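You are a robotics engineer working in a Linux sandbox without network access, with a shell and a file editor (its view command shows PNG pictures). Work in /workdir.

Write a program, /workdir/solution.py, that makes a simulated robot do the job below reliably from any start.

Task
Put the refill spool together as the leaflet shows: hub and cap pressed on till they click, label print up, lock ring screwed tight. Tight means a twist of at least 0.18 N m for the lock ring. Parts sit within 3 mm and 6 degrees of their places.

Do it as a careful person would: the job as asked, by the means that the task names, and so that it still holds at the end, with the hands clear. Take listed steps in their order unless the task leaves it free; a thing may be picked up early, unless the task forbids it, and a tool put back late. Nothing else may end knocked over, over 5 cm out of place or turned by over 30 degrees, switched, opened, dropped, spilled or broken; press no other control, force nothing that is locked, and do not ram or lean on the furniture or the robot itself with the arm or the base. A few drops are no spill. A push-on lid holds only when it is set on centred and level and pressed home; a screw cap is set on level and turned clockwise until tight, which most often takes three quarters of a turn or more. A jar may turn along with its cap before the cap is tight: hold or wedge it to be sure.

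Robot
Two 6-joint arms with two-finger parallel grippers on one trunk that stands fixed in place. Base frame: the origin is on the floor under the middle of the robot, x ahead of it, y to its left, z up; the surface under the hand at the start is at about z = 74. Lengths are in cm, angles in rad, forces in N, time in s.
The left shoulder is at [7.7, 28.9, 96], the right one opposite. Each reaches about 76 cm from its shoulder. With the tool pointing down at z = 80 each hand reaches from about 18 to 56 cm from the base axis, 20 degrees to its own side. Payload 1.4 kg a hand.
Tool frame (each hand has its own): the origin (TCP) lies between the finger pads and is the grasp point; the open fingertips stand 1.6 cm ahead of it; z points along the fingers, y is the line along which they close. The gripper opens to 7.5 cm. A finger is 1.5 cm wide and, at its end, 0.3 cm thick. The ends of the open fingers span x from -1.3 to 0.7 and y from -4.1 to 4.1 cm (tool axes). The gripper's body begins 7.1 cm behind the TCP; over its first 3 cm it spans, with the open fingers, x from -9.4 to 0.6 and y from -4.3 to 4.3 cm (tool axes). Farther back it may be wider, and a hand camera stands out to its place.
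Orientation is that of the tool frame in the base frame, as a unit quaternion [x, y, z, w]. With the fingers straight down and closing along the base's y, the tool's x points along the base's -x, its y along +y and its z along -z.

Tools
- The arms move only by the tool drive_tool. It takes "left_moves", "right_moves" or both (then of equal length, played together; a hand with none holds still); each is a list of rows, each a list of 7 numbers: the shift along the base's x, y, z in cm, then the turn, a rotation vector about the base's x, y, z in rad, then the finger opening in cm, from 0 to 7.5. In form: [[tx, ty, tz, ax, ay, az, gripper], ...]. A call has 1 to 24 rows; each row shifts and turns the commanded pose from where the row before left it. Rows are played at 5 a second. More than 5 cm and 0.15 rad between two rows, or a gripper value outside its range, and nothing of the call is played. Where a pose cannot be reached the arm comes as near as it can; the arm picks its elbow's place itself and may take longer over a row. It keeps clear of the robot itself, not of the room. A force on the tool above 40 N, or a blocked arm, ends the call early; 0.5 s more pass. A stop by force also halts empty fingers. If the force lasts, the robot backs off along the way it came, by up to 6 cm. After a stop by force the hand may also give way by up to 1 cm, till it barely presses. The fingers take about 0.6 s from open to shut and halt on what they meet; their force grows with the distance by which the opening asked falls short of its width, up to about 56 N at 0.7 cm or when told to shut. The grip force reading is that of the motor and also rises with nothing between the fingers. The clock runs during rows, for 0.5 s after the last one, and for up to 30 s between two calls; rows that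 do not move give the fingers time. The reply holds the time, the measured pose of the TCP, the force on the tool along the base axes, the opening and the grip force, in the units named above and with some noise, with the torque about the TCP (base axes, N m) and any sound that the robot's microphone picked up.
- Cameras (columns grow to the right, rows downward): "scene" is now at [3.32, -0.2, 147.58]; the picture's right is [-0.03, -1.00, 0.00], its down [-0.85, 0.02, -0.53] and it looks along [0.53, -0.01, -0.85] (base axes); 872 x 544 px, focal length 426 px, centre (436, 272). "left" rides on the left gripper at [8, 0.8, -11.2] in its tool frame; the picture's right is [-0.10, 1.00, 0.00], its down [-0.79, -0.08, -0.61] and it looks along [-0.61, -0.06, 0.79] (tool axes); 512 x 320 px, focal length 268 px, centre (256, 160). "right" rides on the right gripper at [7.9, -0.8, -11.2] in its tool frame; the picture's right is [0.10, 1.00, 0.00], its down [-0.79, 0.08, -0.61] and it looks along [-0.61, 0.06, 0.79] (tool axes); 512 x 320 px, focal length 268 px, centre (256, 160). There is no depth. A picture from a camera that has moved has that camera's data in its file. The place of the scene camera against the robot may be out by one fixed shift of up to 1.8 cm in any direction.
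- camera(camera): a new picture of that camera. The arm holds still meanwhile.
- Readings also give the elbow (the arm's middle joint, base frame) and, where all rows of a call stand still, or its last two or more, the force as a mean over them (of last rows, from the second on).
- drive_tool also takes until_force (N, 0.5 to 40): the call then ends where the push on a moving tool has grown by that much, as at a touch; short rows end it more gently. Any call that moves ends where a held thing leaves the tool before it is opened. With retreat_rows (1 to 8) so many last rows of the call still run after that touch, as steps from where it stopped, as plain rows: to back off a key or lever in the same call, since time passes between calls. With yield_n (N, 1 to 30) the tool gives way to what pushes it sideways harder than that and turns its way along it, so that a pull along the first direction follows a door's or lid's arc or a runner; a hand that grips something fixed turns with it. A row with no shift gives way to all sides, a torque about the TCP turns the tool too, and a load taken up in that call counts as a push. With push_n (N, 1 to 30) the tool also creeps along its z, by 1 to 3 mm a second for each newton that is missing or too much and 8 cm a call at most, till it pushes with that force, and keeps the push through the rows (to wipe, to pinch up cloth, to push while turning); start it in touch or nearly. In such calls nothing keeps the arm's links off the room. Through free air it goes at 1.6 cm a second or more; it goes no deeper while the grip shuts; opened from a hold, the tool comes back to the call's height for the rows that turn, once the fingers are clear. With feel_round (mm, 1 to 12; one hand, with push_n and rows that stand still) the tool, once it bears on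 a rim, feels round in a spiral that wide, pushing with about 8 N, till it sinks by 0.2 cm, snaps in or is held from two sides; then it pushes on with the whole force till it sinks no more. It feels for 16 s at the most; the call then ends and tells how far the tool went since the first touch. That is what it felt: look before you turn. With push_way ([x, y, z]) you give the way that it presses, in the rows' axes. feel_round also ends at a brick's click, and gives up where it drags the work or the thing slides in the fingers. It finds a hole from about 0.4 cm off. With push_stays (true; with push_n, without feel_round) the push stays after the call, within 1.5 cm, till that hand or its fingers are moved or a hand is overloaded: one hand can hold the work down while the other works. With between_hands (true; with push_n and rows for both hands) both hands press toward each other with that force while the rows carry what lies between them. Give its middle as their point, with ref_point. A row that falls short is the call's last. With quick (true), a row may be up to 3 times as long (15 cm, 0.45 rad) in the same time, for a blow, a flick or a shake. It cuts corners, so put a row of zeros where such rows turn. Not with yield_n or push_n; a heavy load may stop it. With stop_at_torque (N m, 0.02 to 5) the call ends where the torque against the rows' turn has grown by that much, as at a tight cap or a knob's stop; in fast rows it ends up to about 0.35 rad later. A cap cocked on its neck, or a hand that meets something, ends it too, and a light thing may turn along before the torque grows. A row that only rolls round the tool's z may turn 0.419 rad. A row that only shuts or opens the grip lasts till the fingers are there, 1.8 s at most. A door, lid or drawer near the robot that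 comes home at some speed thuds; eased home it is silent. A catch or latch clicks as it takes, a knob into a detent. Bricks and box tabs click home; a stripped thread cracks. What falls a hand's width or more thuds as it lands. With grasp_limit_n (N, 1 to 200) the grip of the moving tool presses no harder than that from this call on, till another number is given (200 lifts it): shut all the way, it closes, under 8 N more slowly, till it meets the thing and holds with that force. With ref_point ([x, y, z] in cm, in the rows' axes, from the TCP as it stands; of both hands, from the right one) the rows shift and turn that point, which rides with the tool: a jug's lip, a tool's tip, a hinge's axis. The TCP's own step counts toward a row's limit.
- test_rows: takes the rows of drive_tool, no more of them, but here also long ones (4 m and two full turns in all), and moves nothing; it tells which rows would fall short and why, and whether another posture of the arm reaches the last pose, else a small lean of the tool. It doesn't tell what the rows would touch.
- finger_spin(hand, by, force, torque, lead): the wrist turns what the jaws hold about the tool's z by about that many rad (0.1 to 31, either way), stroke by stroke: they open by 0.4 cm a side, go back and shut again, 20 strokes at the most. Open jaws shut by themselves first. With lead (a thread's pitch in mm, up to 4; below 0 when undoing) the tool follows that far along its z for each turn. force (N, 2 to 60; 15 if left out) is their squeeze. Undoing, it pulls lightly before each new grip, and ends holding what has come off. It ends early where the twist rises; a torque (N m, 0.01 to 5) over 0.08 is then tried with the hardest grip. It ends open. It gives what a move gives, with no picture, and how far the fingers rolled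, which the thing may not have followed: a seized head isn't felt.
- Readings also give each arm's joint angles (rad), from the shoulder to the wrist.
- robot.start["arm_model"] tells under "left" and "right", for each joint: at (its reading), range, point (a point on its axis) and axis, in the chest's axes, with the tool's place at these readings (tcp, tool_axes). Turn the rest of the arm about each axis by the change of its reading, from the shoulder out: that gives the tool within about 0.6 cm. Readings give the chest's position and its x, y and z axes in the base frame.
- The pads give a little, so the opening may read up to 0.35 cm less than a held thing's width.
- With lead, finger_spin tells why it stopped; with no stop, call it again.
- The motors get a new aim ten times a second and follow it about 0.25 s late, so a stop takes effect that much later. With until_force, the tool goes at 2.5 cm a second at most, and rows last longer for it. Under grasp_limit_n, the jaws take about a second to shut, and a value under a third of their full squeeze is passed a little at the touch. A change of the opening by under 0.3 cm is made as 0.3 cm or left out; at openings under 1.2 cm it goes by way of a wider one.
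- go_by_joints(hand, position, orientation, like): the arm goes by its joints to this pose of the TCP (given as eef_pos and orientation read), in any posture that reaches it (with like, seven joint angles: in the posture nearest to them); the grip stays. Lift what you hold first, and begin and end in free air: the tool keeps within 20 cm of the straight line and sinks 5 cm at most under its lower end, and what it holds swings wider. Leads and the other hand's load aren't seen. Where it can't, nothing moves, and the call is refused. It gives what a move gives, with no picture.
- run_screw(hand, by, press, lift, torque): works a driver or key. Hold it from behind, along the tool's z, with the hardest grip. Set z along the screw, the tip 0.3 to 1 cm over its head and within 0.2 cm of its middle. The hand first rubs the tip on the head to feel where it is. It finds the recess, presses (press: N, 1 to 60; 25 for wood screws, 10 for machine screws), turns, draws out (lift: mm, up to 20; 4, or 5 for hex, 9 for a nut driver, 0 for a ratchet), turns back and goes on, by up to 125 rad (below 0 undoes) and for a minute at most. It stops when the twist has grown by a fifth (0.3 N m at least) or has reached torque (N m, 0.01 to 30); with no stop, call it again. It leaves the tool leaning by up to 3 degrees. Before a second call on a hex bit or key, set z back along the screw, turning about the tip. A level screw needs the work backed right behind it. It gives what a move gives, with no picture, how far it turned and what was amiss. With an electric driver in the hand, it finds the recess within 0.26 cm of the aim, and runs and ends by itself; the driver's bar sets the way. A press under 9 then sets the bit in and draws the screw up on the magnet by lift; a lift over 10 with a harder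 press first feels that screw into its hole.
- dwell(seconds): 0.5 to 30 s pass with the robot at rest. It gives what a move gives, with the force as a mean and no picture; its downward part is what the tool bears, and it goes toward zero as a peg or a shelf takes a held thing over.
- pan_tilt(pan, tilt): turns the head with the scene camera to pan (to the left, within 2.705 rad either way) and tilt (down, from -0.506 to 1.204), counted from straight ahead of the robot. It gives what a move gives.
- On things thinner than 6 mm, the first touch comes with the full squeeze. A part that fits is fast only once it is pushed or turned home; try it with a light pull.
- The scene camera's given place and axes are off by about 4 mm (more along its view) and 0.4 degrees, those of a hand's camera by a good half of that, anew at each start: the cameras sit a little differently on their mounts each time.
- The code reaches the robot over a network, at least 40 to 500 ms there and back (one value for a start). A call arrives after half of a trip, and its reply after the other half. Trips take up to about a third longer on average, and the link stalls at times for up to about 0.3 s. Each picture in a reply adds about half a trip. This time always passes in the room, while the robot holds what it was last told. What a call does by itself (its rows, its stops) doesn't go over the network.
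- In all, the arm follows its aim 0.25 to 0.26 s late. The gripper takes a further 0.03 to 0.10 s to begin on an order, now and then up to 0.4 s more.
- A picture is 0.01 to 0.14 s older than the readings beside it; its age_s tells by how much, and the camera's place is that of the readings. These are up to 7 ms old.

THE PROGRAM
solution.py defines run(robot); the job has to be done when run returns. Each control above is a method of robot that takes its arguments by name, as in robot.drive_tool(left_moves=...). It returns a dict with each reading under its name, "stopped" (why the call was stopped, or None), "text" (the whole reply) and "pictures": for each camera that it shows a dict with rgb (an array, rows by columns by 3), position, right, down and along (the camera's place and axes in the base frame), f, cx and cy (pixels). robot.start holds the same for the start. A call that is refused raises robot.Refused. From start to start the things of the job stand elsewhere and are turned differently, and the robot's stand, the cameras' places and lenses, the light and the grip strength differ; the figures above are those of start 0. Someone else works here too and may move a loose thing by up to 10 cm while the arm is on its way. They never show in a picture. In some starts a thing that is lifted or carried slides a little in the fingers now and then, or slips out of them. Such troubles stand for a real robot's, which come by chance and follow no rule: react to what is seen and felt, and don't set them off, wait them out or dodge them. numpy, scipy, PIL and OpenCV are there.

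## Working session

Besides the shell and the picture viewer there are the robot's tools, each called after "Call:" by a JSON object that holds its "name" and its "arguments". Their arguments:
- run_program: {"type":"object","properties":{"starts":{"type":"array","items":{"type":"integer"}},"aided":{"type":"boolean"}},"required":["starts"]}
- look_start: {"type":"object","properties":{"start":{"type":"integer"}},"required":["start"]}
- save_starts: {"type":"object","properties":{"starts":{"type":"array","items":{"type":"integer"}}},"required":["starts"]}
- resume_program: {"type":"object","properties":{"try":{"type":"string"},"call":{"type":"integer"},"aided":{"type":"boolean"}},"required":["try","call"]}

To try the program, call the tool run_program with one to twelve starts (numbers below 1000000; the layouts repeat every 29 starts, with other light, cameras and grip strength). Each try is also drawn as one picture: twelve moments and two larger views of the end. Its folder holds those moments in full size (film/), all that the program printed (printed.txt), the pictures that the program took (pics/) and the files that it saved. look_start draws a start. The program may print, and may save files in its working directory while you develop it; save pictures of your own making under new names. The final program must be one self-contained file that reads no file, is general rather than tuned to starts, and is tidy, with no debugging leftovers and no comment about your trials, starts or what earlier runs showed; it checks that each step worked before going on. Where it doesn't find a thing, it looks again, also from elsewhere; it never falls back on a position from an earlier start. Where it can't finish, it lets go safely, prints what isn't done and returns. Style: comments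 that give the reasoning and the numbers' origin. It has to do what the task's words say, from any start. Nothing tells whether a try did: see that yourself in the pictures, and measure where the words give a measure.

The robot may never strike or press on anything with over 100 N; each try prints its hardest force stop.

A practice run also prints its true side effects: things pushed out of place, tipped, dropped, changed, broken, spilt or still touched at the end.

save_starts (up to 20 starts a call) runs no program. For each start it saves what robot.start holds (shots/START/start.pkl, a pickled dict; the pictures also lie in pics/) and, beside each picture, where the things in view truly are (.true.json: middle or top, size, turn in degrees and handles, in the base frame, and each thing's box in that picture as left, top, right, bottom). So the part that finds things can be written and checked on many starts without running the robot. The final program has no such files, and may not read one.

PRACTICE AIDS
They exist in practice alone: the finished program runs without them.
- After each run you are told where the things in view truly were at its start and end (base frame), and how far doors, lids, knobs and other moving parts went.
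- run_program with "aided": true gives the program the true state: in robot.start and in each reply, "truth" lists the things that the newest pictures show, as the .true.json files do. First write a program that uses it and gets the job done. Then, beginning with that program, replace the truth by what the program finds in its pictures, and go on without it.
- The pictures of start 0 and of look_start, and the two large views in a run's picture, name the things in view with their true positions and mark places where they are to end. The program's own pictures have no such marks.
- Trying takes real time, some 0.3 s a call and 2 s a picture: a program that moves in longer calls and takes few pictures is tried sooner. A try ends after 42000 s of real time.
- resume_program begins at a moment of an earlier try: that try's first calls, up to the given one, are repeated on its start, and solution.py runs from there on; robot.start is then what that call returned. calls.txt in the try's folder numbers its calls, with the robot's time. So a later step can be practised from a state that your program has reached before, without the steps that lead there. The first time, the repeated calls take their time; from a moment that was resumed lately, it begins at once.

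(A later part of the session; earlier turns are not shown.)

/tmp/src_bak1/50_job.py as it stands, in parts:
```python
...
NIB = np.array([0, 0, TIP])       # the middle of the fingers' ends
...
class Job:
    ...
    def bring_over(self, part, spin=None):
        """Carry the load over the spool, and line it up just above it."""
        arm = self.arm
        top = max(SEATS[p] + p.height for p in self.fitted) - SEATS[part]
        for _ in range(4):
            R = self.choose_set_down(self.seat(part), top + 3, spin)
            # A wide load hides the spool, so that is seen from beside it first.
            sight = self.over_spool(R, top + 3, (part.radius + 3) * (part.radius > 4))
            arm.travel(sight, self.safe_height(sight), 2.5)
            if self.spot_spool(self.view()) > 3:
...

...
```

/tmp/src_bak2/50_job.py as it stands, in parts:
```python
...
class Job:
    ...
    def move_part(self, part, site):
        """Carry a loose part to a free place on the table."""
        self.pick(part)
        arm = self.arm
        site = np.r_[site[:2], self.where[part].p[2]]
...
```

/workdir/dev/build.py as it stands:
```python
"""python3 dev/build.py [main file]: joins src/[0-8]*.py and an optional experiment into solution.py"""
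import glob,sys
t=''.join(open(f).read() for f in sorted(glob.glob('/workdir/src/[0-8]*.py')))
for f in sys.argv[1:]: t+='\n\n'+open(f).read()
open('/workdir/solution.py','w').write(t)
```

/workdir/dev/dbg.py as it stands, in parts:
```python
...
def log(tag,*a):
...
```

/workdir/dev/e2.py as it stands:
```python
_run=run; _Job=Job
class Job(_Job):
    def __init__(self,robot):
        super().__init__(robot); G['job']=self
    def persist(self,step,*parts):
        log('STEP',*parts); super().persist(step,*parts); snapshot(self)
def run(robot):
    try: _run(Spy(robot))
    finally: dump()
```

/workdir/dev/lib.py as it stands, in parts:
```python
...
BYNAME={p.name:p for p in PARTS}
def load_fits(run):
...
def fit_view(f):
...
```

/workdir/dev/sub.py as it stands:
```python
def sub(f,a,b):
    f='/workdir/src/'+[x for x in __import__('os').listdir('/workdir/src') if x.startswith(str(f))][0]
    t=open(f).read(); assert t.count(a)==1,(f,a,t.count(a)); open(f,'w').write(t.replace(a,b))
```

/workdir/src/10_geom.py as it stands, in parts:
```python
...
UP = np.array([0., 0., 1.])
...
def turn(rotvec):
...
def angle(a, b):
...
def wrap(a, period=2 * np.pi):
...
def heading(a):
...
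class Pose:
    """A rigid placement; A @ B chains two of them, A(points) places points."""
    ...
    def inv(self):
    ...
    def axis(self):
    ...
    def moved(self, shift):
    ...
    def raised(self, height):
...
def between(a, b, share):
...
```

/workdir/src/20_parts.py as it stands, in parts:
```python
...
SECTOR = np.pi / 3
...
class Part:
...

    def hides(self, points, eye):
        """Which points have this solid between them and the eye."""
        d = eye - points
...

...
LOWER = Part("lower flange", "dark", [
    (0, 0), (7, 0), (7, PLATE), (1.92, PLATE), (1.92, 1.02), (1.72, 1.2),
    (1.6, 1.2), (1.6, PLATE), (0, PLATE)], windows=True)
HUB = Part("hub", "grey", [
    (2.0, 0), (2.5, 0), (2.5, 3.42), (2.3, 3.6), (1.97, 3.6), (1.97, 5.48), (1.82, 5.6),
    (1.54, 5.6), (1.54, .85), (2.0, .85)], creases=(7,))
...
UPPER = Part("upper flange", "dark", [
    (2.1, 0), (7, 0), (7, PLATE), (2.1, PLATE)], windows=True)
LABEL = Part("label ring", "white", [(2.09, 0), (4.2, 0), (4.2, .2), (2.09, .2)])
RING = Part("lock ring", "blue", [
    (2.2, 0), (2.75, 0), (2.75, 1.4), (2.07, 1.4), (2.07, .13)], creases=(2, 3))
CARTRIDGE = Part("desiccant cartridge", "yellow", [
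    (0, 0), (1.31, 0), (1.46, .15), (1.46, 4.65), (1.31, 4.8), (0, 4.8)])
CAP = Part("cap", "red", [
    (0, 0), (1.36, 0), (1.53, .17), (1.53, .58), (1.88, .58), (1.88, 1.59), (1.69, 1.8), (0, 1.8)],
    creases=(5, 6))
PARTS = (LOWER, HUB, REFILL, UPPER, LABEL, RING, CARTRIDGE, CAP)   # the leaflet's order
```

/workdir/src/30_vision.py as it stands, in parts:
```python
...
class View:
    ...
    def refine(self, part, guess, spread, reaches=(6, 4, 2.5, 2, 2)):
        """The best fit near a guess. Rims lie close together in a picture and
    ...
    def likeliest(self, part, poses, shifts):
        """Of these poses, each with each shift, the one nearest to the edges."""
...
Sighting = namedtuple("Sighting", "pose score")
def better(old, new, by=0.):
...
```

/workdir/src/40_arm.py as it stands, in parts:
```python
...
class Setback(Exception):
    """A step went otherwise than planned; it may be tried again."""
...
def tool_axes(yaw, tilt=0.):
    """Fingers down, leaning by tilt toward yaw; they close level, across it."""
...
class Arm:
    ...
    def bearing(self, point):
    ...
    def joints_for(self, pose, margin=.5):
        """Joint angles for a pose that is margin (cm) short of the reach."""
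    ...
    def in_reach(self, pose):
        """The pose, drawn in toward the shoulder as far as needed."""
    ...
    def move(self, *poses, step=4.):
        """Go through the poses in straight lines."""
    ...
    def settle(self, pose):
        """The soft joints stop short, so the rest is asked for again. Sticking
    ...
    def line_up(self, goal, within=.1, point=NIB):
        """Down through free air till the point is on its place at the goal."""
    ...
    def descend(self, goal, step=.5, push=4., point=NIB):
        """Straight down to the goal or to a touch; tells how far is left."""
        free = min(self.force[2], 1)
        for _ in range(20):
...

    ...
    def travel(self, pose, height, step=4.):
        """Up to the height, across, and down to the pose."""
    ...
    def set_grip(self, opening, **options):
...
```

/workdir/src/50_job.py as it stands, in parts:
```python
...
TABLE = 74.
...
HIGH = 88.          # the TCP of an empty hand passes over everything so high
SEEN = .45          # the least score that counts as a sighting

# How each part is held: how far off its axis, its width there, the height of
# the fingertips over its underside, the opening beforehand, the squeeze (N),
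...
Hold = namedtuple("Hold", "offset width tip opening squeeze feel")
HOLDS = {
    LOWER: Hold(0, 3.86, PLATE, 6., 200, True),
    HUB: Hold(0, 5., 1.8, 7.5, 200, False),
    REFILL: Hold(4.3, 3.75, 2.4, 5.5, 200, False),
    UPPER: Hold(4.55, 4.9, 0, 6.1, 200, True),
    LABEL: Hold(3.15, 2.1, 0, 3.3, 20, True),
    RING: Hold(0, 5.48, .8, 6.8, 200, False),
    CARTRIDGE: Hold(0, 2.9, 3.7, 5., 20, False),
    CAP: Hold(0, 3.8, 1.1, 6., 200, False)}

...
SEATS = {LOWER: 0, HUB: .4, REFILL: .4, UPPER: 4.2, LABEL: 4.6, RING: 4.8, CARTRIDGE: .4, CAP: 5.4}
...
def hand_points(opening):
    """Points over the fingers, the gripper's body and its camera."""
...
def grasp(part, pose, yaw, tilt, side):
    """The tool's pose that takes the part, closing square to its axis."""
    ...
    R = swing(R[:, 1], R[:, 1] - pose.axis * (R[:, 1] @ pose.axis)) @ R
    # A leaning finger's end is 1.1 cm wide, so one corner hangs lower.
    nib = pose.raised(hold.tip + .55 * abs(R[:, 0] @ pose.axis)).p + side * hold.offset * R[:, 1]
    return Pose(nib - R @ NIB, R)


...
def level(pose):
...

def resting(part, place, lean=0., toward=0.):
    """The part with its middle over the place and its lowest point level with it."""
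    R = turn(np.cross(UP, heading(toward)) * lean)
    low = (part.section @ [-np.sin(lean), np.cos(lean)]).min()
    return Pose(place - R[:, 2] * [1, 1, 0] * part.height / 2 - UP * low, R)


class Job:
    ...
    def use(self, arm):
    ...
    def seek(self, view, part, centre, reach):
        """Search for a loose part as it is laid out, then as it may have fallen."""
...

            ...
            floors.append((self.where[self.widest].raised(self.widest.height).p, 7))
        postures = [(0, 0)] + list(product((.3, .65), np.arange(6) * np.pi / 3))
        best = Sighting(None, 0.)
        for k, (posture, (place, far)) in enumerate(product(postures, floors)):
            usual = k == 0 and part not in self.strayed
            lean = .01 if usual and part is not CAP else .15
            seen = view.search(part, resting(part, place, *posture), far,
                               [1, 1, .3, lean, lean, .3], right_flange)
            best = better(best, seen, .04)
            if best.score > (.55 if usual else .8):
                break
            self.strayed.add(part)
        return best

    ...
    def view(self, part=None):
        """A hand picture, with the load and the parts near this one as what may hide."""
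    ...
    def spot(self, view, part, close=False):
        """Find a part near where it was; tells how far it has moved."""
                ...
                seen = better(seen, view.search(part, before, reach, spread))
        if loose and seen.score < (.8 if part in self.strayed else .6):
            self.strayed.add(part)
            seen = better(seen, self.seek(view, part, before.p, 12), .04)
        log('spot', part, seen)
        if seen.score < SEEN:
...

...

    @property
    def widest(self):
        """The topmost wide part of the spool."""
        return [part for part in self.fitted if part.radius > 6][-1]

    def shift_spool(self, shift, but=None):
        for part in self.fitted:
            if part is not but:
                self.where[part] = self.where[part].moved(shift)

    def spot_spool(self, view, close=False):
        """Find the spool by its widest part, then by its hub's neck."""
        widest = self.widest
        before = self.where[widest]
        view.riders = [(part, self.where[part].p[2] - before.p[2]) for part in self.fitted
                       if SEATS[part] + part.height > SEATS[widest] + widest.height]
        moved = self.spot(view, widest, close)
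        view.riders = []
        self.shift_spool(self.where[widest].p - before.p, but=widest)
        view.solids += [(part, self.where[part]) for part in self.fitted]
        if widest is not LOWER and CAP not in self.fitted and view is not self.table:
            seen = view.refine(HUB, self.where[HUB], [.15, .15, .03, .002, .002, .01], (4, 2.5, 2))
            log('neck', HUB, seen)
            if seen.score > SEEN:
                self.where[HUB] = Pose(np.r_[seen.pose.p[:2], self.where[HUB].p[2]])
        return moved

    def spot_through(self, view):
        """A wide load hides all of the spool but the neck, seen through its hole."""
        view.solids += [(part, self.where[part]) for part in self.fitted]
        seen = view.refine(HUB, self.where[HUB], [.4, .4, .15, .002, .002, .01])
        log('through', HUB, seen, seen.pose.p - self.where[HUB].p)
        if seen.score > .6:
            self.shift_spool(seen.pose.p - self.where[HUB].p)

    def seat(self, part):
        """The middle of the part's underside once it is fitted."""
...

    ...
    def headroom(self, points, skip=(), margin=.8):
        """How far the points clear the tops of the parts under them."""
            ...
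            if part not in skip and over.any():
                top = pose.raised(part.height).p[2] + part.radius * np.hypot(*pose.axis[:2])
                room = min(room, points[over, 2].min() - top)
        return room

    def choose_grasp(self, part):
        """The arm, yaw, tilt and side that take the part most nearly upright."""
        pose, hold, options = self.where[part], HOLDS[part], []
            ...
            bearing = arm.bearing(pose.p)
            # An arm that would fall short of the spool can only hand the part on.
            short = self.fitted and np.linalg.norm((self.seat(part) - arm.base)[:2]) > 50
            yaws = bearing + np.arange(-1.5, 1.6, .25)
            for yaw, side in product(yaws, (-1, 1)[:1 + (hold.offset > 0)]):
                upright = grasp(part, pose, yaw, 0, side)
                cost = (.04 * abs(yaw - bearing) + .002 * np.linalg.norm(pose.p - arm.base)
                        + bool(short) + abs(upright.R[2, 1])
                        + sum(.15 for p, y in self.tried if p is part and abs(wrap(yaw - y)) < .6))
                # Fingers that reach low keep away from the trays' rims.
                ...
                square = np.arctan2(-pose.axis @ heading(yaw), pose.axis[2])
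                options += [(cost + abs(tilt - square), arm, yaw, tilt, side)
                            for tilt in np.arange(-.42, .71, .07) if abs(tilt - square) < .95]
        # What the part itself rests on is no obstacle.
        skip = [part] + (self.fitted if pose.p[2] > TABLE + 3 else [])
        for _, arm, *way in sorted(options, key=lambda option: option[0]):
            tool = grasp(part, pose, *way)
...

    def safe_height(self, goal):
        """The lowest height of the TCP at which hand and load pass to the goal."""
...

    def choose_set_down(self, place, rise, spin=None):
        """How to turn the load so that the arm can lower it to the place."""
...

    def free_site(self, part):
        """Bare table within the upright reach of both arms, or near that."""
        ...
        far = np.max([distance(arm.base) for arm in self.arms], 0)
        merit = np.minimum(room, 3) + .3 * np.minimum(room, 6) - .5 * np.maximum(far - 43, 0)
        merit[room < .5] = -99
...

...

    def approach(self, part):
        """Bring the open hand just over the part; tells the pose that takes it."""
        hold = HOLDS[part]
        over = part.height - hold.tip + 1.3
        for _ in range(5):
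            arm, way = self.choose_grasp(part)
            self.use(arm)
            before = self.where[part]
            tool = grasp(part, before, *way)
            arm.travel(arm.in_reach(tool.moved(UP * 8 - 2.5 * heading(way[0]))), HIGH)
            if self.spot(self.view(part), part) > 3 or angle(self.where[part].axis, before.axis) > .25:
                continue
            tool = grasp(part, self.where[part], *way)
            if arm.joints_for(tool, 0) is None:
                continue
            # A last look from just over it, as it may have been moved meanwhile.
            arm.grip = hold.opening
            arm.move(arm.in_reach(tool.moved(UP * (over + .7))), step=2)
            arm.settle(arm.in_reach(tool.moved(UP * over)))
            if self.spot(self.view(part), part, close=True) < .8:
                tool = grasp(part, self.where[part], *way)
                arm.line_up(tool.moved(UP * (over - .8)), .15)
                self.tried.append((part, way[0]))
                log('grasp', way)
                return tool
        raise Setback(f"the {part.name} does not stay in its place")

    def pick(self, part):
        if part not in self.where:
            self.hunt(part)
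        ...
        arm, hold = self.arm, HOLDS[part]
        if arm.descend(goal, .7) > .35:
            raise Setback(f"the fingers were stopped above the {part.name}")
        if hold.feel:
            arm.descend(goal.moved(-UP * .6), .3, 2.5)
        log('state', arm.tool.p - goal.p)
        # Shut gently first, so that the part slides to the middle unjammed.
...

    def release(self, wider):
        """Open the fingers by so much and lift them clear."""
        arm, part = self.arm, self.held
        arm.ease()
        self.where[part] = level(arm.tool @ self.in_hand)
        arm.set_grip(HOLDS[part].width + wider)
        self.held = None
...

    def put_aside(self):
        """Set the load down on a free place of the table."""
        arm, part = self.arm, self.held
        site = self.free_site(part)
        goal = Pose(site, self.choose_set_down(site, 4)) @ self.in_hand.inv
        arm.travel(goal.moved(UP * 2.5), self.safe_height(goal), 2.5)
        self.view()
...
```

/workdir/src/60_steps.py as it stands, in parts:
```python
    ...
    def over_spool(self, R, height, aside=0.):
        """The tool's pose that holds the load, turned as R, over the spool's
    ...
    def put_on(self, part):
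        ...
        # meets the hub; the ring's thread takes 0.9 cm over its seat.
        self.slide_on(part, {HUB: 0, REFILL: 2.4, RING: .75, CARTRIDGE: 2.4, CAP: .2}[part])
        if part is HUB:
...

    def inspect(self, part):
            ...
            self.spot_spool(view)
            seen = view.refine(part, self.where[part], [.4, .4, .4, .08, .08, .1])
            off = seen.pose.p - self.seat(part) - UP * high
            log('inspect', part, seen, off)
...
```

View /tmp/z.png

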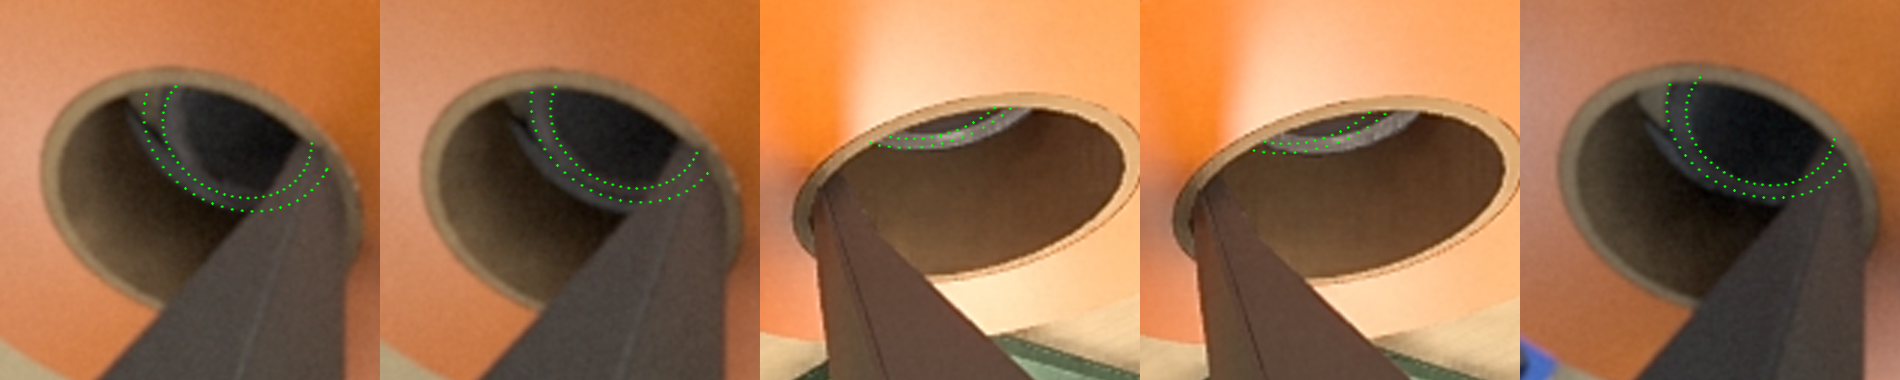

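```bash
cd /workdir; cp -r src /tmp/src_bak3; python3 - <<'E'
exec(open('dev/sub.py').read())
sub(20,'''    def hides(self, points, eye):
''','''    def extent(self, pose):
        """The heights of its lowest and its highest point."""
        sin, cos = np.hypot(*pose.axis[:2]), pose.axis[2]
        z = pose.p[2] + self.section @ [[-sin, sin], [cos, cos]]
        return z.min(), z.max()

    def hides(self, points, eye):
''')
sub(40,"free = min(self.force[2], 1)","free = np.clip(self.force[2], -1, 1)")
sub(50,'''SEEN = .45          # the least score that counts as a sighting
''','''SEEN = .45          # the least score that counts as a sighting
TILTS = -.63, .7    # leaning farther, the gripper's body or camera nears the table
''')
sub(50,'''    # A leaning finger's end is 1.1 cm wide, so one corner hangs lower.
    nib = pose.raised(hold.tip + .55 * abs(R[:, 0] @ pose.axis)).p + side * hold.offset * R[:, 1]
''','''    if tumbled(pose):       # the fingertips reach past its axis
        nib = pose.raised(hold.tip).p + .7 * R[:, 2]
    else:                   # a finger's end is 1.1 cm wide, so one corner may hang lower
        nib = pose.raised(hold.tip + .55 * abs(R[:, 0] @ pose.axis)).p + side * hold.offset * R[:, 1]
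''')
sub(50,'''def resting(part, place, lean=0., toward=0.):
    """The part with its middle over the place and its lowest point level with it."""
    R = turn(np.cross(UP, heading(toward)) * lean)
    low = (part.section @ [-np.sin(lean), np.cos(lean)]).min()
    return Pose(place - R[:, 2] * [1, 1, 0] * part.height / 2 - UP * low, R)
''','''def tumbled(pose):
    return pose.axis[2] < .5


def resting(part, place, R):
    """The part, turned as R, with its middle over the place and its lowest point on it."""
    pose = Pose(place - R[:, 2] * [1, 1, 0] * part.height / 2, R)
    return pose.moved(UP * (place[2] - part.extent(pose)[0]))


def postures(part):
    """How a part may lie: upright, leaning on something, on its side, upside down."""
    ways = np.pi / 2 + np.arange(12) * np.pi / 6
    found = [(0, 0), *product((.3, .65), ways[::2])]
    if part is CARTRIDGE:       # its two ends are alike
        found += product([np.pi / 2], ways[:6])
    elif part.radius < 3:
        found += [*product([np.pi / 2], ways), (np.pi, 0)]
    return [turn(np.cross(UP, heading(way)) * lean) for lean, way in found]
''')
sub(50,'''        postures = [(0, 0)] + list(product((.3, .65), np.arange(6) * np.pi / 3))
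        best = Sighting(None, 0.)
        for k, (posture, (place, far)) in enumerate(product(postures, floors)):
''','''        best = Sighting(None, 0.)
        for k, (posture, (place, far)) in enumerate(product(postures(part), floors)):
''')
sub(50,"resting(part, place, *posture), far,","resting(part, place, posture), far,")
sub(50,'''            best = better(best, seen, .04)
            if best.score > (.55 if usual else .8):
                break
''','''            best = better(best, seen, .03)
            if best.score > (.55 if usual else .8 if part.radius > 3 else .95):
                break
''')
sub(50,'''        if loose and seen.score < (.8 if part in self.strayed else .6):
            self.strayed.add(part)
            seen = better(seen, self.seek(view, part, before.p, 12), .04)
''','''        if loose and seen.score < (.6 if part not in self.strayed else .8 if close else .95):
            self.strayed.add(part)
            seen = better(seen, self.seek(view, part, before.p, 12), .03)
''')
sub(50,'''                top = pose.raised(part.height).p[2] + part.radius * np.hypot(*pose.axis[:2])
                room = min(room, points[over, 2].min() - top)
''','''                room = min(room, points[over, 2].min() - part.extent(pose)[1])
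''')
sub(50,'''            # An arm that would fall short of the spool can only hand the part on.
            short = self.fitted and np.linalg.norm((self.seat(part) - arm.base)[:2]) > 50
            yaws = bearing + np.arange(-1.5, 1.6, .25)
            for yaw, side in product(yaws, (-1, 1)[:1 + (hold.offset > 0)]):
                upright = grasp(part, pose, yaw, 0, side)
                cost = (.04 * abs(yaw - bearing) + .002 * np.linalg.norm(pose.p - arm.base)
                        + bool(short) + abs(upright.R[2, 1])
''','''            yaws = bearing + np.arange(-1.75, 1.8, .25)
            for yaw, side in product(yaws, (-1, 1)[:1 + (hold.offset > 0)]):
                askew = abs(heading(yaw + np.pi / 2) @ pose.axis)
                if tumbled(pose) and askew > .2:
                    continue
                upright = grasp(part, pose, yaw, 0, side)
                cost = (.04 * abs(yaw - bearing) + .002 * np.linalg.norm(pose.p - arm.base)
                        + self.falls_short(arm) + askew
''')
sub(50,'''                options += [(cost + abs(tilt - square), arm, yaw, tilt, side)
                            for tilt in np.arange(-.42, .71, .07) if abs(tilt - square) < .95]
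        # What the part itself rests on is no obstacle.
        skip = [part] + (self.fitted if pose.p[2] > TABLE + 3 else [])
''','''                options += [(cost + abs(wrap(tilt - square)), arm, yaw, tilt, side)
                            for tilt in np.linspace(*TILTS, 20)]
        # What the part itself rests on is no obstacle.
        skip = [part] + (self.fitted if part.extent(pose)[0] > TABLE + 3 else [])
''')
sub(50,'''    def choose_grasp(self, part):
''','''    def falls_short(self, arm):
        """An arm this far from the spool can only hand a part on."""
        return bool(self.fitted) and np.linalg.norm((self.where[LOWER].p - arm.base)[:2]) > 50

    def choose_grasp(self, part):
''')
t=open('src/50_job.py').read()
a=t.index('    def choose_set_down'); b=t.index('    def free_site')
t=t[:a]+'''    @property
    def slant(self):
        """How far the hand has to lean for its load to be upright."""
        return np.arctan2(-self.in_hand.axis[0], -self.in_hand.axis[2])

    def righted(self):
        """The load turned upright. Where the hand cannot lean so far, it is turned
        to within 0.35 rad of that, from where it settles, or else on its side."""
        slant = self.slant
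        if abs(slant) < TILTS[1] + .05:
            return level(self.arm.tool @ self.in_hand)
        while abs(slant) > 1:
            slant -= np.copysign(np.pi / 2, slant)
        return Pose(R=tool_axes(0, np.clip(slant, *TILTS))) @ self.in_hand

    def choose_set_down(self, place, rise, skip=(), spin=None):
        """A pose of the load at the place, to which the arm can lower it."""
        arm, now, options = self.arm, self.righted(), []
        points = hand_points(arm.opening + 1)
        turns = (np.arange(-np.pi, np.pi, .15) if spin is None
                 else spin - now.spin + np.arange(6) * SECTOR)
        for a in turns:
            pose = resting(self.held, place, turn(UP * a) @ now.R)
            tool = pose @ self.in_hand.inv
            q = arm.joints_for(tool, 1.5)
            if (q is not None and arm.joints_for(tool.moved(UP * rise)) is not None
                    and self.headroom(tool(points), [self.held, *skip]) > 1):
                strain = abs(q[5]) + .5 * abs(q[5] - arm.q[5]) + abs(q[4] - np.pi / 2)
                if tumbled(pose):       # with its top toward the arm it can be stood up
                    strain += 6 * pose.axis @ heading(arm.bearing(place))
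                options.append((strain, pose))
        if not options:
            raise Setback(f"the {self.held.name} cannot be set down there")
        return min(options, key=lambda option: option[0])[1]

'''+t[b:]
a=t.index('    def approach'); b=t.index('    def pick')
t=t[:a]+'''    def approach(self, part):
        """Bring the open hand just over the part; tells the pose that takes it."""
        hold = HOLDS[part]
        for _ in range(5):
            arm, (yaw, tilt, side) = self.choose_grasp(part)
            self.use(arm)
            before = self.where[part]
            sight = grasp(part, before, yaw, np.clip(tilt, 0, .35), side)
            arm.travel(arm.in_reach(sight.moved(UP * 8 - 2.5 * heading(yaw))), HIGH)
            if self.spot(self.view(part), part) > 3 or angle(self.where[part].axis, before.axis) > .25:
                continue
            tool = grasp(part, self.where[part], yaw, tilt, side)
            if arm.joints_for(tool, 0) is None:
                continue
            # A last look from just over it, as it may have been moved meanwhile.
            over = part.extent(self.where[part])[1] - tool(NIB)[2] + .55 * abs(tool.R[2, 0]) + 1.3
            before, arm.grip = self.where[part], hold.opening
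            arm.move(arm.in_reach(tool.moved(UP * (over + .7))), step=2)
            arm.settle(arm.in_reach(tool.moved(UP * over)))
            if (self.spot(self.view(part), part, close=True) < .8
                    and angle(self.where[part].axis, before.axis) < .25):
                tool = grasp(part, self.where[part], yaw, tilt, side)
                arm.line_up(tool.moved(UP * (over - .8)), .15)
                self.tried.append((part, yaw))
                log('grasp', [yaw, tilt, side])
                return tool
        raise Setback(f"the {part.name} does not stay in its place")

'''+t[b:]
open('src/50_job.py','w').write(t)
sub(50,"merit = np.minimum(room, 3) + .3 * np.minimum(room, 6) - .5","merit = np.minimum(room, 3) + .3 * np.minimum(room, 13 - part.radius) - .5")
sub(50,'''        if arm.descend(goal, .7) > .35:
            raise Setback(f"the fingers were stopped above the {part.name}")
        if hold.feel:
            arm.descend(goal.moved(-UP * .6), .3, 2.5)
''','''        if arm.descend(goal, .7) > (.7 if tumbled(self.where[part]) else .35):
            raise Setback(f"the fingers were stopped above the {part.name}")
        if hold.feel:
            arm.descend(goal.moved(-UP * 1.2), .3, 3.5)
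''')
sub(50,'''    def release(self, wider):
''','''    def fetch(self, part):
        """Take a part so that it can be fitted. If it has fallen over, if only the
        far arm reaches it, or if a finger would meet the neck before a flat part
        is over it, it is first set down better."""
        for _ in range(4):
            self.pick(part)
            deep = part in (UPPER, LABEL) and self.in_hand.inv(NIB)[2] < -.6
            if abs(self.slant) < TILTS[1] + .05 and not self.falls_short(self.arm) and not deep:
                return
            log('aside', self.slant, deep)
            self.put_aside()
        raise Setback(f"there is no good hold on the {part.name}")

    def release(self, wider):
''')
sub(50,'''        self.where[part] = level(arm.tool @ self.in_hand)
        arm.set_grip(HOLDS''','''        pose = arm.tool @ self.in_hand
        self.where[part] = pose if tumbled(pose) else level(pose)
        arm.set_grip(HOLDS''')
sub(50,'''        site = self.free_site(part)
        goal = Pose(site, self.choose_set_down(site, 4)) @ self.in_hand.inv
''','''        goal = self.choose_set_down(self.free_site(part), 4) @ self.in_hand.inv
''')
sub(60,"R = self.choose_set_down(self.seat(part), top + 3, spin)","R = self.choose_set_down(self.seat(part), top + 3, self.fitted, spin).R")
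sub(60,'''                self.pick(part)
                self.put_on(part)''','''                self.fetch(part)
                self.put_on(part)''')
sub(60,'''            seen = view.refine(part, self.where[part], [.4, .4, .4, .08, .08, .1])
''','''            # In its bore the cartridge can only be off in height.
            side, lean = (.01, .002) if part is CARTRIDGE else (.4, .08)
            guess = Pose(self.seat(part) + UP * high, self.where[part].R)
            seen = view.refine(part, guess, [side, side, .4, lean, lean, .1])
''')
sub(50,'''        seen = view.refine(HUB, self.where[HUB], [.4, .4, .15, .002, .002, .01])
        log('through\'''','''        spread = [.4, .4, .15, .002, .002, .01]
        shifts = np.array([(x, y, 0) for x, y in product(np.arange(-.6, .61, .1), repeat=2)])
        seen = better(view.refine(HUB, self.where[HUB], spread),
                      view.refine(HUB, view.likeliest(HUB, [self.where[HUB]], shifts), spread))
        log('through\'''')
sub(50,"CARTRIDGE: Hold(0, 2.9, 3.7, 5., 20, False)","CARTRIDGE: Hold(0, 2.9, 3.2, 5., 20, False)")
sub(50,"CAP: Hold(0, 3.8, 1.1,","CAP: Hold(0, 3.76, 1.1,")
sub(60,"CARTRIDGE: 2.4, CAP: .2}","CARTRIDGE: 3., CAP: .2}")
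E
cat > /tmp/t.py <<'E'
exec(open('/workdir/dev/lib.py').read())
np.set_printoptions(precision=2)
F=load_fits('026')+load_fits('027')
for g in F:
    if g['tag']!='through': continue
    f=[f for f in F if f['file']==g['file'] and f['tag']=='load'][0]
    if f['part']!='refill' and g['score']>.6: continue
    v,p,q=fit_view(g); spread = [.4, .4, .15, .002, .002, .01]
    shifts = np.array([(x, y, 0) for x, y in product(np.arange(-.6, .61, .1), repeat=2)])
    s=v.refine(HUB, v.likeliest(HUB, [q], shifts), spread)
    mid=Pose(*f['pose']).raised(BYNAME[f['part']].height/2).p
    tr=np.array(f['truth'][f['part']]['centre'])-f['truth']['hub']['centre']
    print(g['run'],g['n'],f['part'][:3],round(g['score'],2),(mid-q.raised(2.8).p-tr),'->',round(s.score,2),(mid-s.pose.raised(2.8).p-tr))
E
python3 /tmp/t.py
```

```text
026_start1 129 ref 0.0 [0.14 0.2  0.12] -> 0.0 [0.14 0.2  0.12]
026_start1 137 ref 0.52 [0.17 0.23 0.11] -> 0.46 [-0.2   0.08  0.1 ]
026_start1 147 ref 0.42 [0.41 0.45 0.15] -> 0.51 [0.07 0.17 0.18]
026_start1 193 upp 0.57 [-0.15 -0.04 -0.7 ] -> 0.78 [ 0.22  0.14 -0.66]
027_start0 150 ref 0.65 [-0.01  0.03 -0.07] -> 0.66 [-0.01  0.03 -0.08]
027_start0 160 ref 0.56 [-0.08 -0.12 -0.07] -> 0.56 [-0.08 -0.1  -0.06]
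027_start2 149 ref 0.33 [0.52 0.34 0.12] -> 0.46 [-0.04  0.26  0.14]
027_start2 158 ref 0.51 [0.14 0.01 0.01] -> 0.4 [-0.06  0.08  0.02]
027_start2 208 upp 0.52 [ 0.25 -0.41 -0.08] -> 0.7 [-0.08 -0.18 -0.04]
027_start3 130 ref 0.67 [-0.02 -0.01  0.16] -> 0.69 [-0.04 -0.03  0.13]
027_start3 138 ref 0.82 [-0.07  0.01  0.17] -> 0.8 [-0.08  0.02  0.19]
027_start4 157 ref 0.68 [-0.07  0.09  0.24] -> 0.68 [-0.08  0.09  0.26]
027_start4 166 ref 0.74 [-0.02  0.06  0.2 ] -> 0.74 [0.01 0.04 0.15]
027_start5 164 ref 0.59 [0.02 0.2  0.09] -> 0.46 [-0.46  0.12  0.1 ]
027_start5 172 ref 0.42 [0.25 0.41 0.  ] -> 0.47 [-0.12  0.14  0.01]
027_start5 182 ref 0.61 [-0.1   0.1   0.03] -> 0.52 [-0.26  0.45  0.06]
027_start5 230 upp 0.58 [ 0.81  0.25 -0.3 ] -> 0.69 [ 0.29  0.41 -0.29]
027_start6 139 ref 0.73 [-0.05  0.04  0.16] -> 0.72 [-0.05  0.03  0.15]
027_start6 150 ref 0.83 [0.01 0.   0.18] -> 0.8 [-0.06  0.1   0.15]
```

```bash
cd /workdir; python3 - <<'E'
exec(open('dev/sub.py').read())
sub(50,"""seen.pose.p - self.where[HUB].p)
        if seen.score > .6:""","""seen.pose.p - self.where[HUB].p)
        if seen.score > SEEN:""")
E
cat > dev/e4.py <<'E'
# drop test: each listed part is let go once, somewhere on its way to the spool
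DROP=set(DROP_PARTS)
_bring=Job.bring_over
def bring(self,part,spin=None):
    if part in DROP:
        DROP.discard(part); arm=self.arm
        rng=np.random.default_rng(int(abs(self.robot.start['left_eef_pos'][0]*100))+PARTS.index(part))
        R=self.choose_set_down(self.seat(part),5,self.fitted,spin).R
        top=max(SEATS[p]+p.height for p in self.fitted)-SEATS[part]
        goal=self.over_spool(R,top+3); h=self.safe_height(goal); share=rng.uniform(*SHARE)
        g=between(arm.tool,goal,share); g=Pose(np.r_[g.p[:2],h],g.R)
        if part.radius<3 and part is not RING and TOPPLE:
            g=Pose(g.p+UP*1.5,turn(heading(rng.uniform(0,7))*.75)@g.R)
            for _ in range(20):
                if arm.joints_for(g,0) is not None: break
                g=Pose(g.p,turn(heading(rng.uniform(0,7))*.75)@tool_axes(arm.bearing(g.p)))
        arm.travel(arm.in_reach(g),h,2.5)
        arm.set_grip(arm.opening+1.5); arm.set_grip(0)
        log('DROP',part,share)
        raise Setback('test drop')
    return _bring(self,part,spin)
Job.bring_over=bring
E
echo "DROP_PARTS=(HUB,CARTRIDGE,CAP); SHARE=(0,.7); TOPPLE=True" > /tmp/cfg.py; python3 dev/build.py dev/dbg.py dev/e2.py /tmp/cfg.py dev/e4.py
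```

```text
(no output)
```

Call:
{"name": "run_program", "arguments": {"starts": [7,8,9], "aided": true}}

```text
start 7: the program ran to its end; ended at 2013 s after 968 calls; force stops 0; side effects: none; picture: runs/028_start7/film.png
truly, at the start (base frame, cm): lower flange middle [45.8, 11.7, 74.6], turned -74.0 degrees; filament refill middle [51.2, 50.6, 76.2], turned -98.0 degrees; upper flange middle [53.6, -8.2, 76.4], turned -86.0 degrees; label ring middle [44.3, -20.9, 76.3], turned -86.0 degrees; desiccant cartridge middle [53.4, 30.0, 76.4], turned 41.0 degrees; refill hub middle [29.4, 35.7, 76.8], turned 6.0 degrees; lock ring middle [41.9, -4.4, 75.1], turned 153.0 degrees; hub cap middle [49.5, -30.9, 74.9], turned 3.0 degrees; refill tray middle [52.9, 46.1, 74.6], turned -88.0 degrees; flange tray middle [50.0, -13.3, 75.1], turned -86.0 degrees
truly, at the end (base frame, cm): lower flange middle [29.7, 5.7, 74.6], turned -100.0 degrees; filament refill middle [29.7, 5.6, 76.2], turned 154.0 degrees; upper flange middle [29.6, 5.6, 78.4], turned -167.0 degrees; label ring middle [29.7, 5.6, 78.7], turned -8.0 degrees; refill hub middle [29.7, 5.7, 77.2], turned -98.0 degrees; lock ring middle [29.7, 5.7, 79.5], turned 111.0 degrees; hub cap middle [29.7, 5.7, 80.3], turned -21.0 degrees; refill tray middle [52.9, 46.1, 74.6], turned -88.0 degrees
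truly, parts that move: near end flap turns from 0 (shut) to 170 (open) degrees: 150 at the start, 150 to 150 on the way, 150 at the end
Trying again: the hub has slipped out of the fingers.
Trying again: the hub does not stay in its place.
Trying again: test drop.
Trying again: the right arm was stopped: stopped in row 3 (right hand): the held thing left the tool; the commanded pose is now the measured one.
Trying again: the right arm was stopped: stopped in row 7 (right hand): the held thing left the tool; the commanded pose is now the measured one.
Trying again: test drop.
Trying again: test drop.
Trying again: the cap lies where no hand can take it.
Trying again: the fingers were stopped above the cap.
The spool is put together.

start 8: the program ran to its end; ended at 2195 s after 916 calls; force stops 0; side effects: none; picture: runs/028_start8/film.png
truly, at the start (base frame, cm): lower flange middle [45.8, 0.8, 74.6], turned 23.0 degrees; filament refill middle [52.5, 39.9, 76.2], turned -85.0 degrees; upper flange middle [54.6, -22.1, 76.4], turned -89.0 degrees; label ring middle [44.6, -34.3, 76.3], turned -89.0 degrees; desiccant cartridge middle [60.0, 24.3, 76.8], turned 176.0 degrees; refill hub middle [42.5, 29.4, 77.2], turned -130.0 degrees; lock ring middle [42.5, -21.1, 75.1], turned -89.0 degrees; hub cap middle [61.4, -32.5, 75.4], turned -83.0 degrees; flange tray middle [50.6, -27.0, 75.1], turned -89.0 degrees; refill tray middle [49.9, 35.2, 74.6], turned -85.0 degrees
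truly, at the end (base frame, cm): lower flange middle [34.4, -3.4, 74.6], turned 40.0 degrees; filament refill middle [34.3, -3.3, 76.2], turned -160.0 degrees; upper flange middle [34.4, -3.4, 78.4], turned -78.0 degrees; label ring middle [34.4, -3.4, 78.7], turned -50.0 degrees; desiccant cartridge middle [34.3, -3.5, 76.8], turned 76.0 degrees; refill hub middle [34.4, -3.4, 77.2], turned -154.0 degrees; lock ring middle [34.4, -3.4, 79.5], turned -61.0 degrees; hub cap middle [26.0, 7.0, 75.9], turned -96.0 degrees; refill tray middle [49.9, 35.2, 74.6], turned -85.0 degrees; flange tray middle [50.6, -26.9, 75.1], turned -89.0 degrees; near end flap middle [40.0, 78.5, 74.1], turned to 150.0 degrees (shut 0.0, open 170.0)
truly, parts that move: near end flap turns from 0 (shut) to 170 (open) degrees: 150 at the start, 150 to 150 on the way, 150 at the end
Trying again: test drop.
Trying again: test drop.
Trying again: the left arm was stopped: stopped in row 3 (left hand): the arm was blocked (arm near the robot's body); the commanded pose is now the measured one.
Trying again: the left arm was stopped: stopped in row 2 (left hand): the arm was blocked (arm near the robot's body); the commanded pose is now the measured one.
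Trying again: test drop.
Trying again: the cap is not in sight.
Trying again: the cap is not in sight.
Trying again: the cap is not in sight.
Trying again: the cap is not in sight.
Not done: cap; the cap is not in sight.

start 9: the program ran to its end; ended at 1245 s after 423 calls; force stops 0; side effects: none; picture: runs/028_start9/film.png
truly, at the start (base frame, cm): lower flange middle [48.9, 0.9, 74.6], turned -62.0 degrees; filament refill middle [54.0, 36.8, 76.2], turned 160.0 degrees; upper flange middle [54.7, -20.7, 76.4], turned -91.0 degrees; label ring middle [44.3, -32.6, 76.3], turned -91.0 degrees; desiccant cartridge middle [51.5, 20.6, 76.8], turned 2.0 degrees; refill hub middle [40.5, 29.1, 77.2], turned 2.0 degrees; lock ring middle [42.2, -22.6, 75.1], turned 12.0 degrees; hub cap middle [64.8, -37.4, 75.2], turned 177.0 degrees; flange tray middle [50.6, -25.5, 75.1], turned -91.0 degrees; refill tray middle [50.0, 29.0, 74.6], turned -75.0 degrees
truly, at the end (base frame, cm): lower flange middle [33.8, 0.7, 74.6], turned 9.0 degrees; filament refill middle [54.0, 36.8, 76.2], turned 160.0 degrees; upper flange middle [54.7, -20.7, 76.4], turned -91.0 degrees; label ring middle [44.3, -32.6, 76.3], turned -91.0 degrees; desiccant cartridge middle [51.5, 20.6, 76.8], turned 2.0 degrees; refill hub middle [22.9, -3.3, 76.8], turned 16.0 degrees; lock ring middle [42.2, -22.6, 75.1], turned 12.0 degrees; hub cap middle [64.8, -37.4, 75.2], turned 177.0 degrees; refill tray middle [50.0, 29.0, 74.6], turned -75.0 degrees; near end flap middle [40.0, 78.5, 74.1], turned to 150.0 degrees (shut 0.0, open 170.0); flange tray middle [50.6, -25.5, 75.1], turned -91.0 degrees
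truly, parts that move: near end flap turns from 0 (shut) to 170 (open) degrees: 150 at the start, 150 to 150 on the way, 150 at the end
Trying again: test drop.
Trying again: the fingers were stopped above the hub.
Trying again: the fingers were stopped above the hub.
Trying again: the fingers were stopped above the hub.
Trying again: the fingers were stopped above the hub.
Not done: hub, refill, upper flange, label ring, lock ring, desiccant cartridge, cap; the fingers were stopped above the hub.
```

```bash
cd /workdir; python3 dev/sum.py 028; echo; awk '/STEP hub/,0' runs/028_start9/debug.txt | grep -vE "load|spot lower" | cut -c1-160 | sed -n 1,60p
```

```text
028_start7 |LOW g |HUB g <<78 the hub has slipped out of the fingers>> <<113 the hub does not stay in its place>> g <<144 test drop>> g.14 a.08 *snap@190 |REF g a.13 |UPP g <<269 the right arm was stopped: stopped in row 3 (right hand): the held thi>> g.07 a.02 |LAB g <<342 the right arm was stopped: stopped in row 7 (right hand): the held thi>> g.14 a.09 |LOC g a.07 |DES g <<649 test drop>> g a.20 |CAP g *thud@722 <<723 test drop>> <<750 the cap lies where no hand can take it>> g.70 g.70 <<853 the fingers were stopped above the cap>> g.70 g a.11 *snap@959 n 959
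028_start8 |LOW g |HUB g <<90 test drop>> g a.27 *snap@147 |REF g a.20 |UPP g a.11 |LAB g a.12 |LOC g a.01 |DES g.28 *thud@568 <<569 test drop>> g.70 <<613 the left arm was stopped: stopped in row 3 (left hand): the arm was bl>> g.70 <<660 the left arm was stopped: stopped in row 2 (left hand): the arm was bl>> g.07 a.06 |CAP g.28 <<741 test drop>> g.35 <<797 the cap is not in sight>> <<820 the cap is not in sight>> <<843 the cap is not in sight>> <<887 the cap is not in sight>> <<910 the cap is not in sight>> n 910
028_start9 |LOW g |HUB g <<93 test drop>> g.70 g <<201 the fingers were stopped above the hub>> g <<244 the fingers were stopped above the hub>> g <<296 the fingers were stopped above the hub>> g <<359 the fingers were stopped above the hub>> g <<416 the fingers were stopped above the hub>> n 416

 65 l STEP hub true [40.5 29.1 74.4] t0
 69 l spot hub true [40.5 29.1 74.4] t0 s0.79 [39.44 30.13 73.94] lean[ 0.2  -0.51]
 72 l spot hub true [40.5 29.1 74.4] t0 s0.81 [39.48 30.1  73.96] lean[ 0.02 -0.72]
 77 l grasp [-0.03  0.   -1.  ]
 84 l state [ 0.14 -0.    0.12] p[39.62 30.09 77.48] F[-1.1  0.6  0.2] Tz 0.01 op 7.46 gf 0.0 
 86 l shut p[39.62 30.05 77.48] F[-1.4 -0.7  0. ] Tz -0.01 op 4.88 gf 49.8 
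 93 l DROP hub true [33.6 14.7 73.6] t91 0.54
 93 l SETBACK test drop
100 l survey hub true [33.6 14.7 73.6] t91 s0.73 [ 42.66 -31.8   77.8 ] lean[-26.87  20.64]
103 r spot hub true [33.6 14.7 73.6] t91 s0.59 [ 52.39 -26.26  74.99] lean[32.4  -0.18]
106 r spot hub true [33.6 14.7 73.6] t91 s0.78 [38.9  -8.11 77.89] lean[-31.88  47.57]
110 r spot hub true [33.6 14.7 73.6] t91 s0.66 [32.    1.85 76.89] lean[ 33.31 -23.68]
116 r spot hub true [33.6 14.7 73.6] t91 s0.75 [34.78 14.33 76.18] lean[-57.09   4.07]
123 l spot hub true [33.6 14.7 73.6] t91 s0.79 [34.94 14.87 76.61] lean[-56.88   6.64]
130 l spot hub true [33.6 14.7 73.6] t91 s0.77 [34.83 14.75 76.81] lean[-56.85   6.98]
132 l grasp [-0.01  0.7  -1.  ]
138 l state [ 0.16 -0.2   0.13] p[32.62 14.84 77.66] F[-0.6  1.2  0.3] Tz -0.03 op 7.48 gf 0.0 
140 l shut p[32.61 14.88 77.61] F[0.  0.5 0.8] Tz -0.01 op 4.84 gf 52.3 
142 l aside -0.89 False
162 l spot hub true [27.2 -9.7 74. ] t0 s0.88 [25.49 -9.43 74.05] lean[ 0.33 -0.06]
168 r spot hub true [27.2 -9.7 74. ] t0 s0.83 [26.05 -9.21 73.34] lean[-0.26 -0.36]
171 r spot hub true [22.9 -3.3 74. ] t0 s0.85 [21.74 -2.81 73.46] lean[ 0.08 -1.02]
175 r spot hub true [22.9 -3.3 74. ] t0 s0.85 [21.44 -2.49 73.54] lean[-0.09 -1.08]
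179 r spot hub true [22.9 -3.3 74. ] t0 s0.83 [21.2  -2.32 73.58] lean[ 0.56 -1.  ]
181 r grasp [ 1.04  0.   -1.  ]
201 r SETBACK the fingers were stopped above the hub
208 r survey hub true [22.9 -3.3 74. ] t0 s0.77 [23.34 -3.12 73.95] lean[-15.11   1.85]
212 r spot hub true [22.9 -3.3 74. ] t0 s0.82 [21.31 -2.78 73.99] lean[ 1.12 -0.22]
219 l spot hub true [22.9 -3.3 74. ] t0 s0.81 [21.18 -3.34 74.  ] lean[0.01 1.06]
222 l spot hub true [22.9 -3.3 74. ] t0 s0.76 [20.97 -3.48 74.15] lean[-0.08  1.44]
224 l grasp [-1.12  0.   -1.  ]
244 l SETBACK the fingers were stopped above the hub
251 l survey hub true [22.9 -3.3 74. ] t0 s0.77 [23.34 -3.12 73.94] lean[-15.06   2.01]
255 r spot hub true [22.9 -3.3 74. ] t0 s0.80 [21.33 -2.79 74.01] lean[ 1.12 -0.21]
259 r spot hub true [22.9 -3.3 74. ] t0 s0.82 [21.19 -2.53 73.8 ] lean[ 0.97 -1.01]
266 r spot hub true [22.9 -3.3 74. ] t0 s0.83 [21.05 -2.38 73.78] lean[ 1.01 -1.02]
276 r grasp [ 1.8  0.  -1. ]
296 r SETBACK the fingers were stopped above the hub
303 r survey hub true [22.9 -3.3 74. ] t0 s0.77 [23.34 -3.11 73.95] lean[-15.11   1.86]
307 r spot hub true [22.9 -3.3 74. ] t0 s0.82 [21.32 -2.79 74.05] lean[ 1.12 -0.22]
314 l spot hub true [22.9 -3.3 74. ] t0 s0.79 [20.56 -5.39 73.36] lean[ 3.35 17.35]
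318 l spot hub true [22.9 -3.3 74. ] t0 s0.85 [21.12 -3.33 74.42] lean[0.92 1.57]
322 l spot hub true [22.9 -3.3 74. ] t0 s0.78 [20.94 -3.33 74.09] lean[0.58 1.27]
329 l spot hub true [22.9 -3.3 74. ] t0 s0.81 [20.87 -3.41 74.11] lean[0.62 1.37]
339 l grasp [-1.88  0.   -1.  ]
359 l SETBACK the fingers were stopped above the hub
366 l survey hub true [22.9 -3.3 74. ] t0 s0.77 [23.34 -3.12 73.95] lean[-15.08   1.88]
370 r spot hub true [22.9 -3.3 74. ] t0 s0.81 [21.31 -2.78 74.06] lean[ 1.16 -0.41]
374 r spot hub true [22.9 -3.3 74. ] t0 s0.85 [21.08 -2.63 73.87] lean[ 1.26 -0.28]
381 r spot hub true [22.9 -3.3 74. ] t0 s0.85 [20.96 -2.49 73.79] lean[ 0.94 -0.47]
396 r grasp [ 2.55  0.   -1.  ]
416 r SETBACK the fingers were stopped above the hub
```

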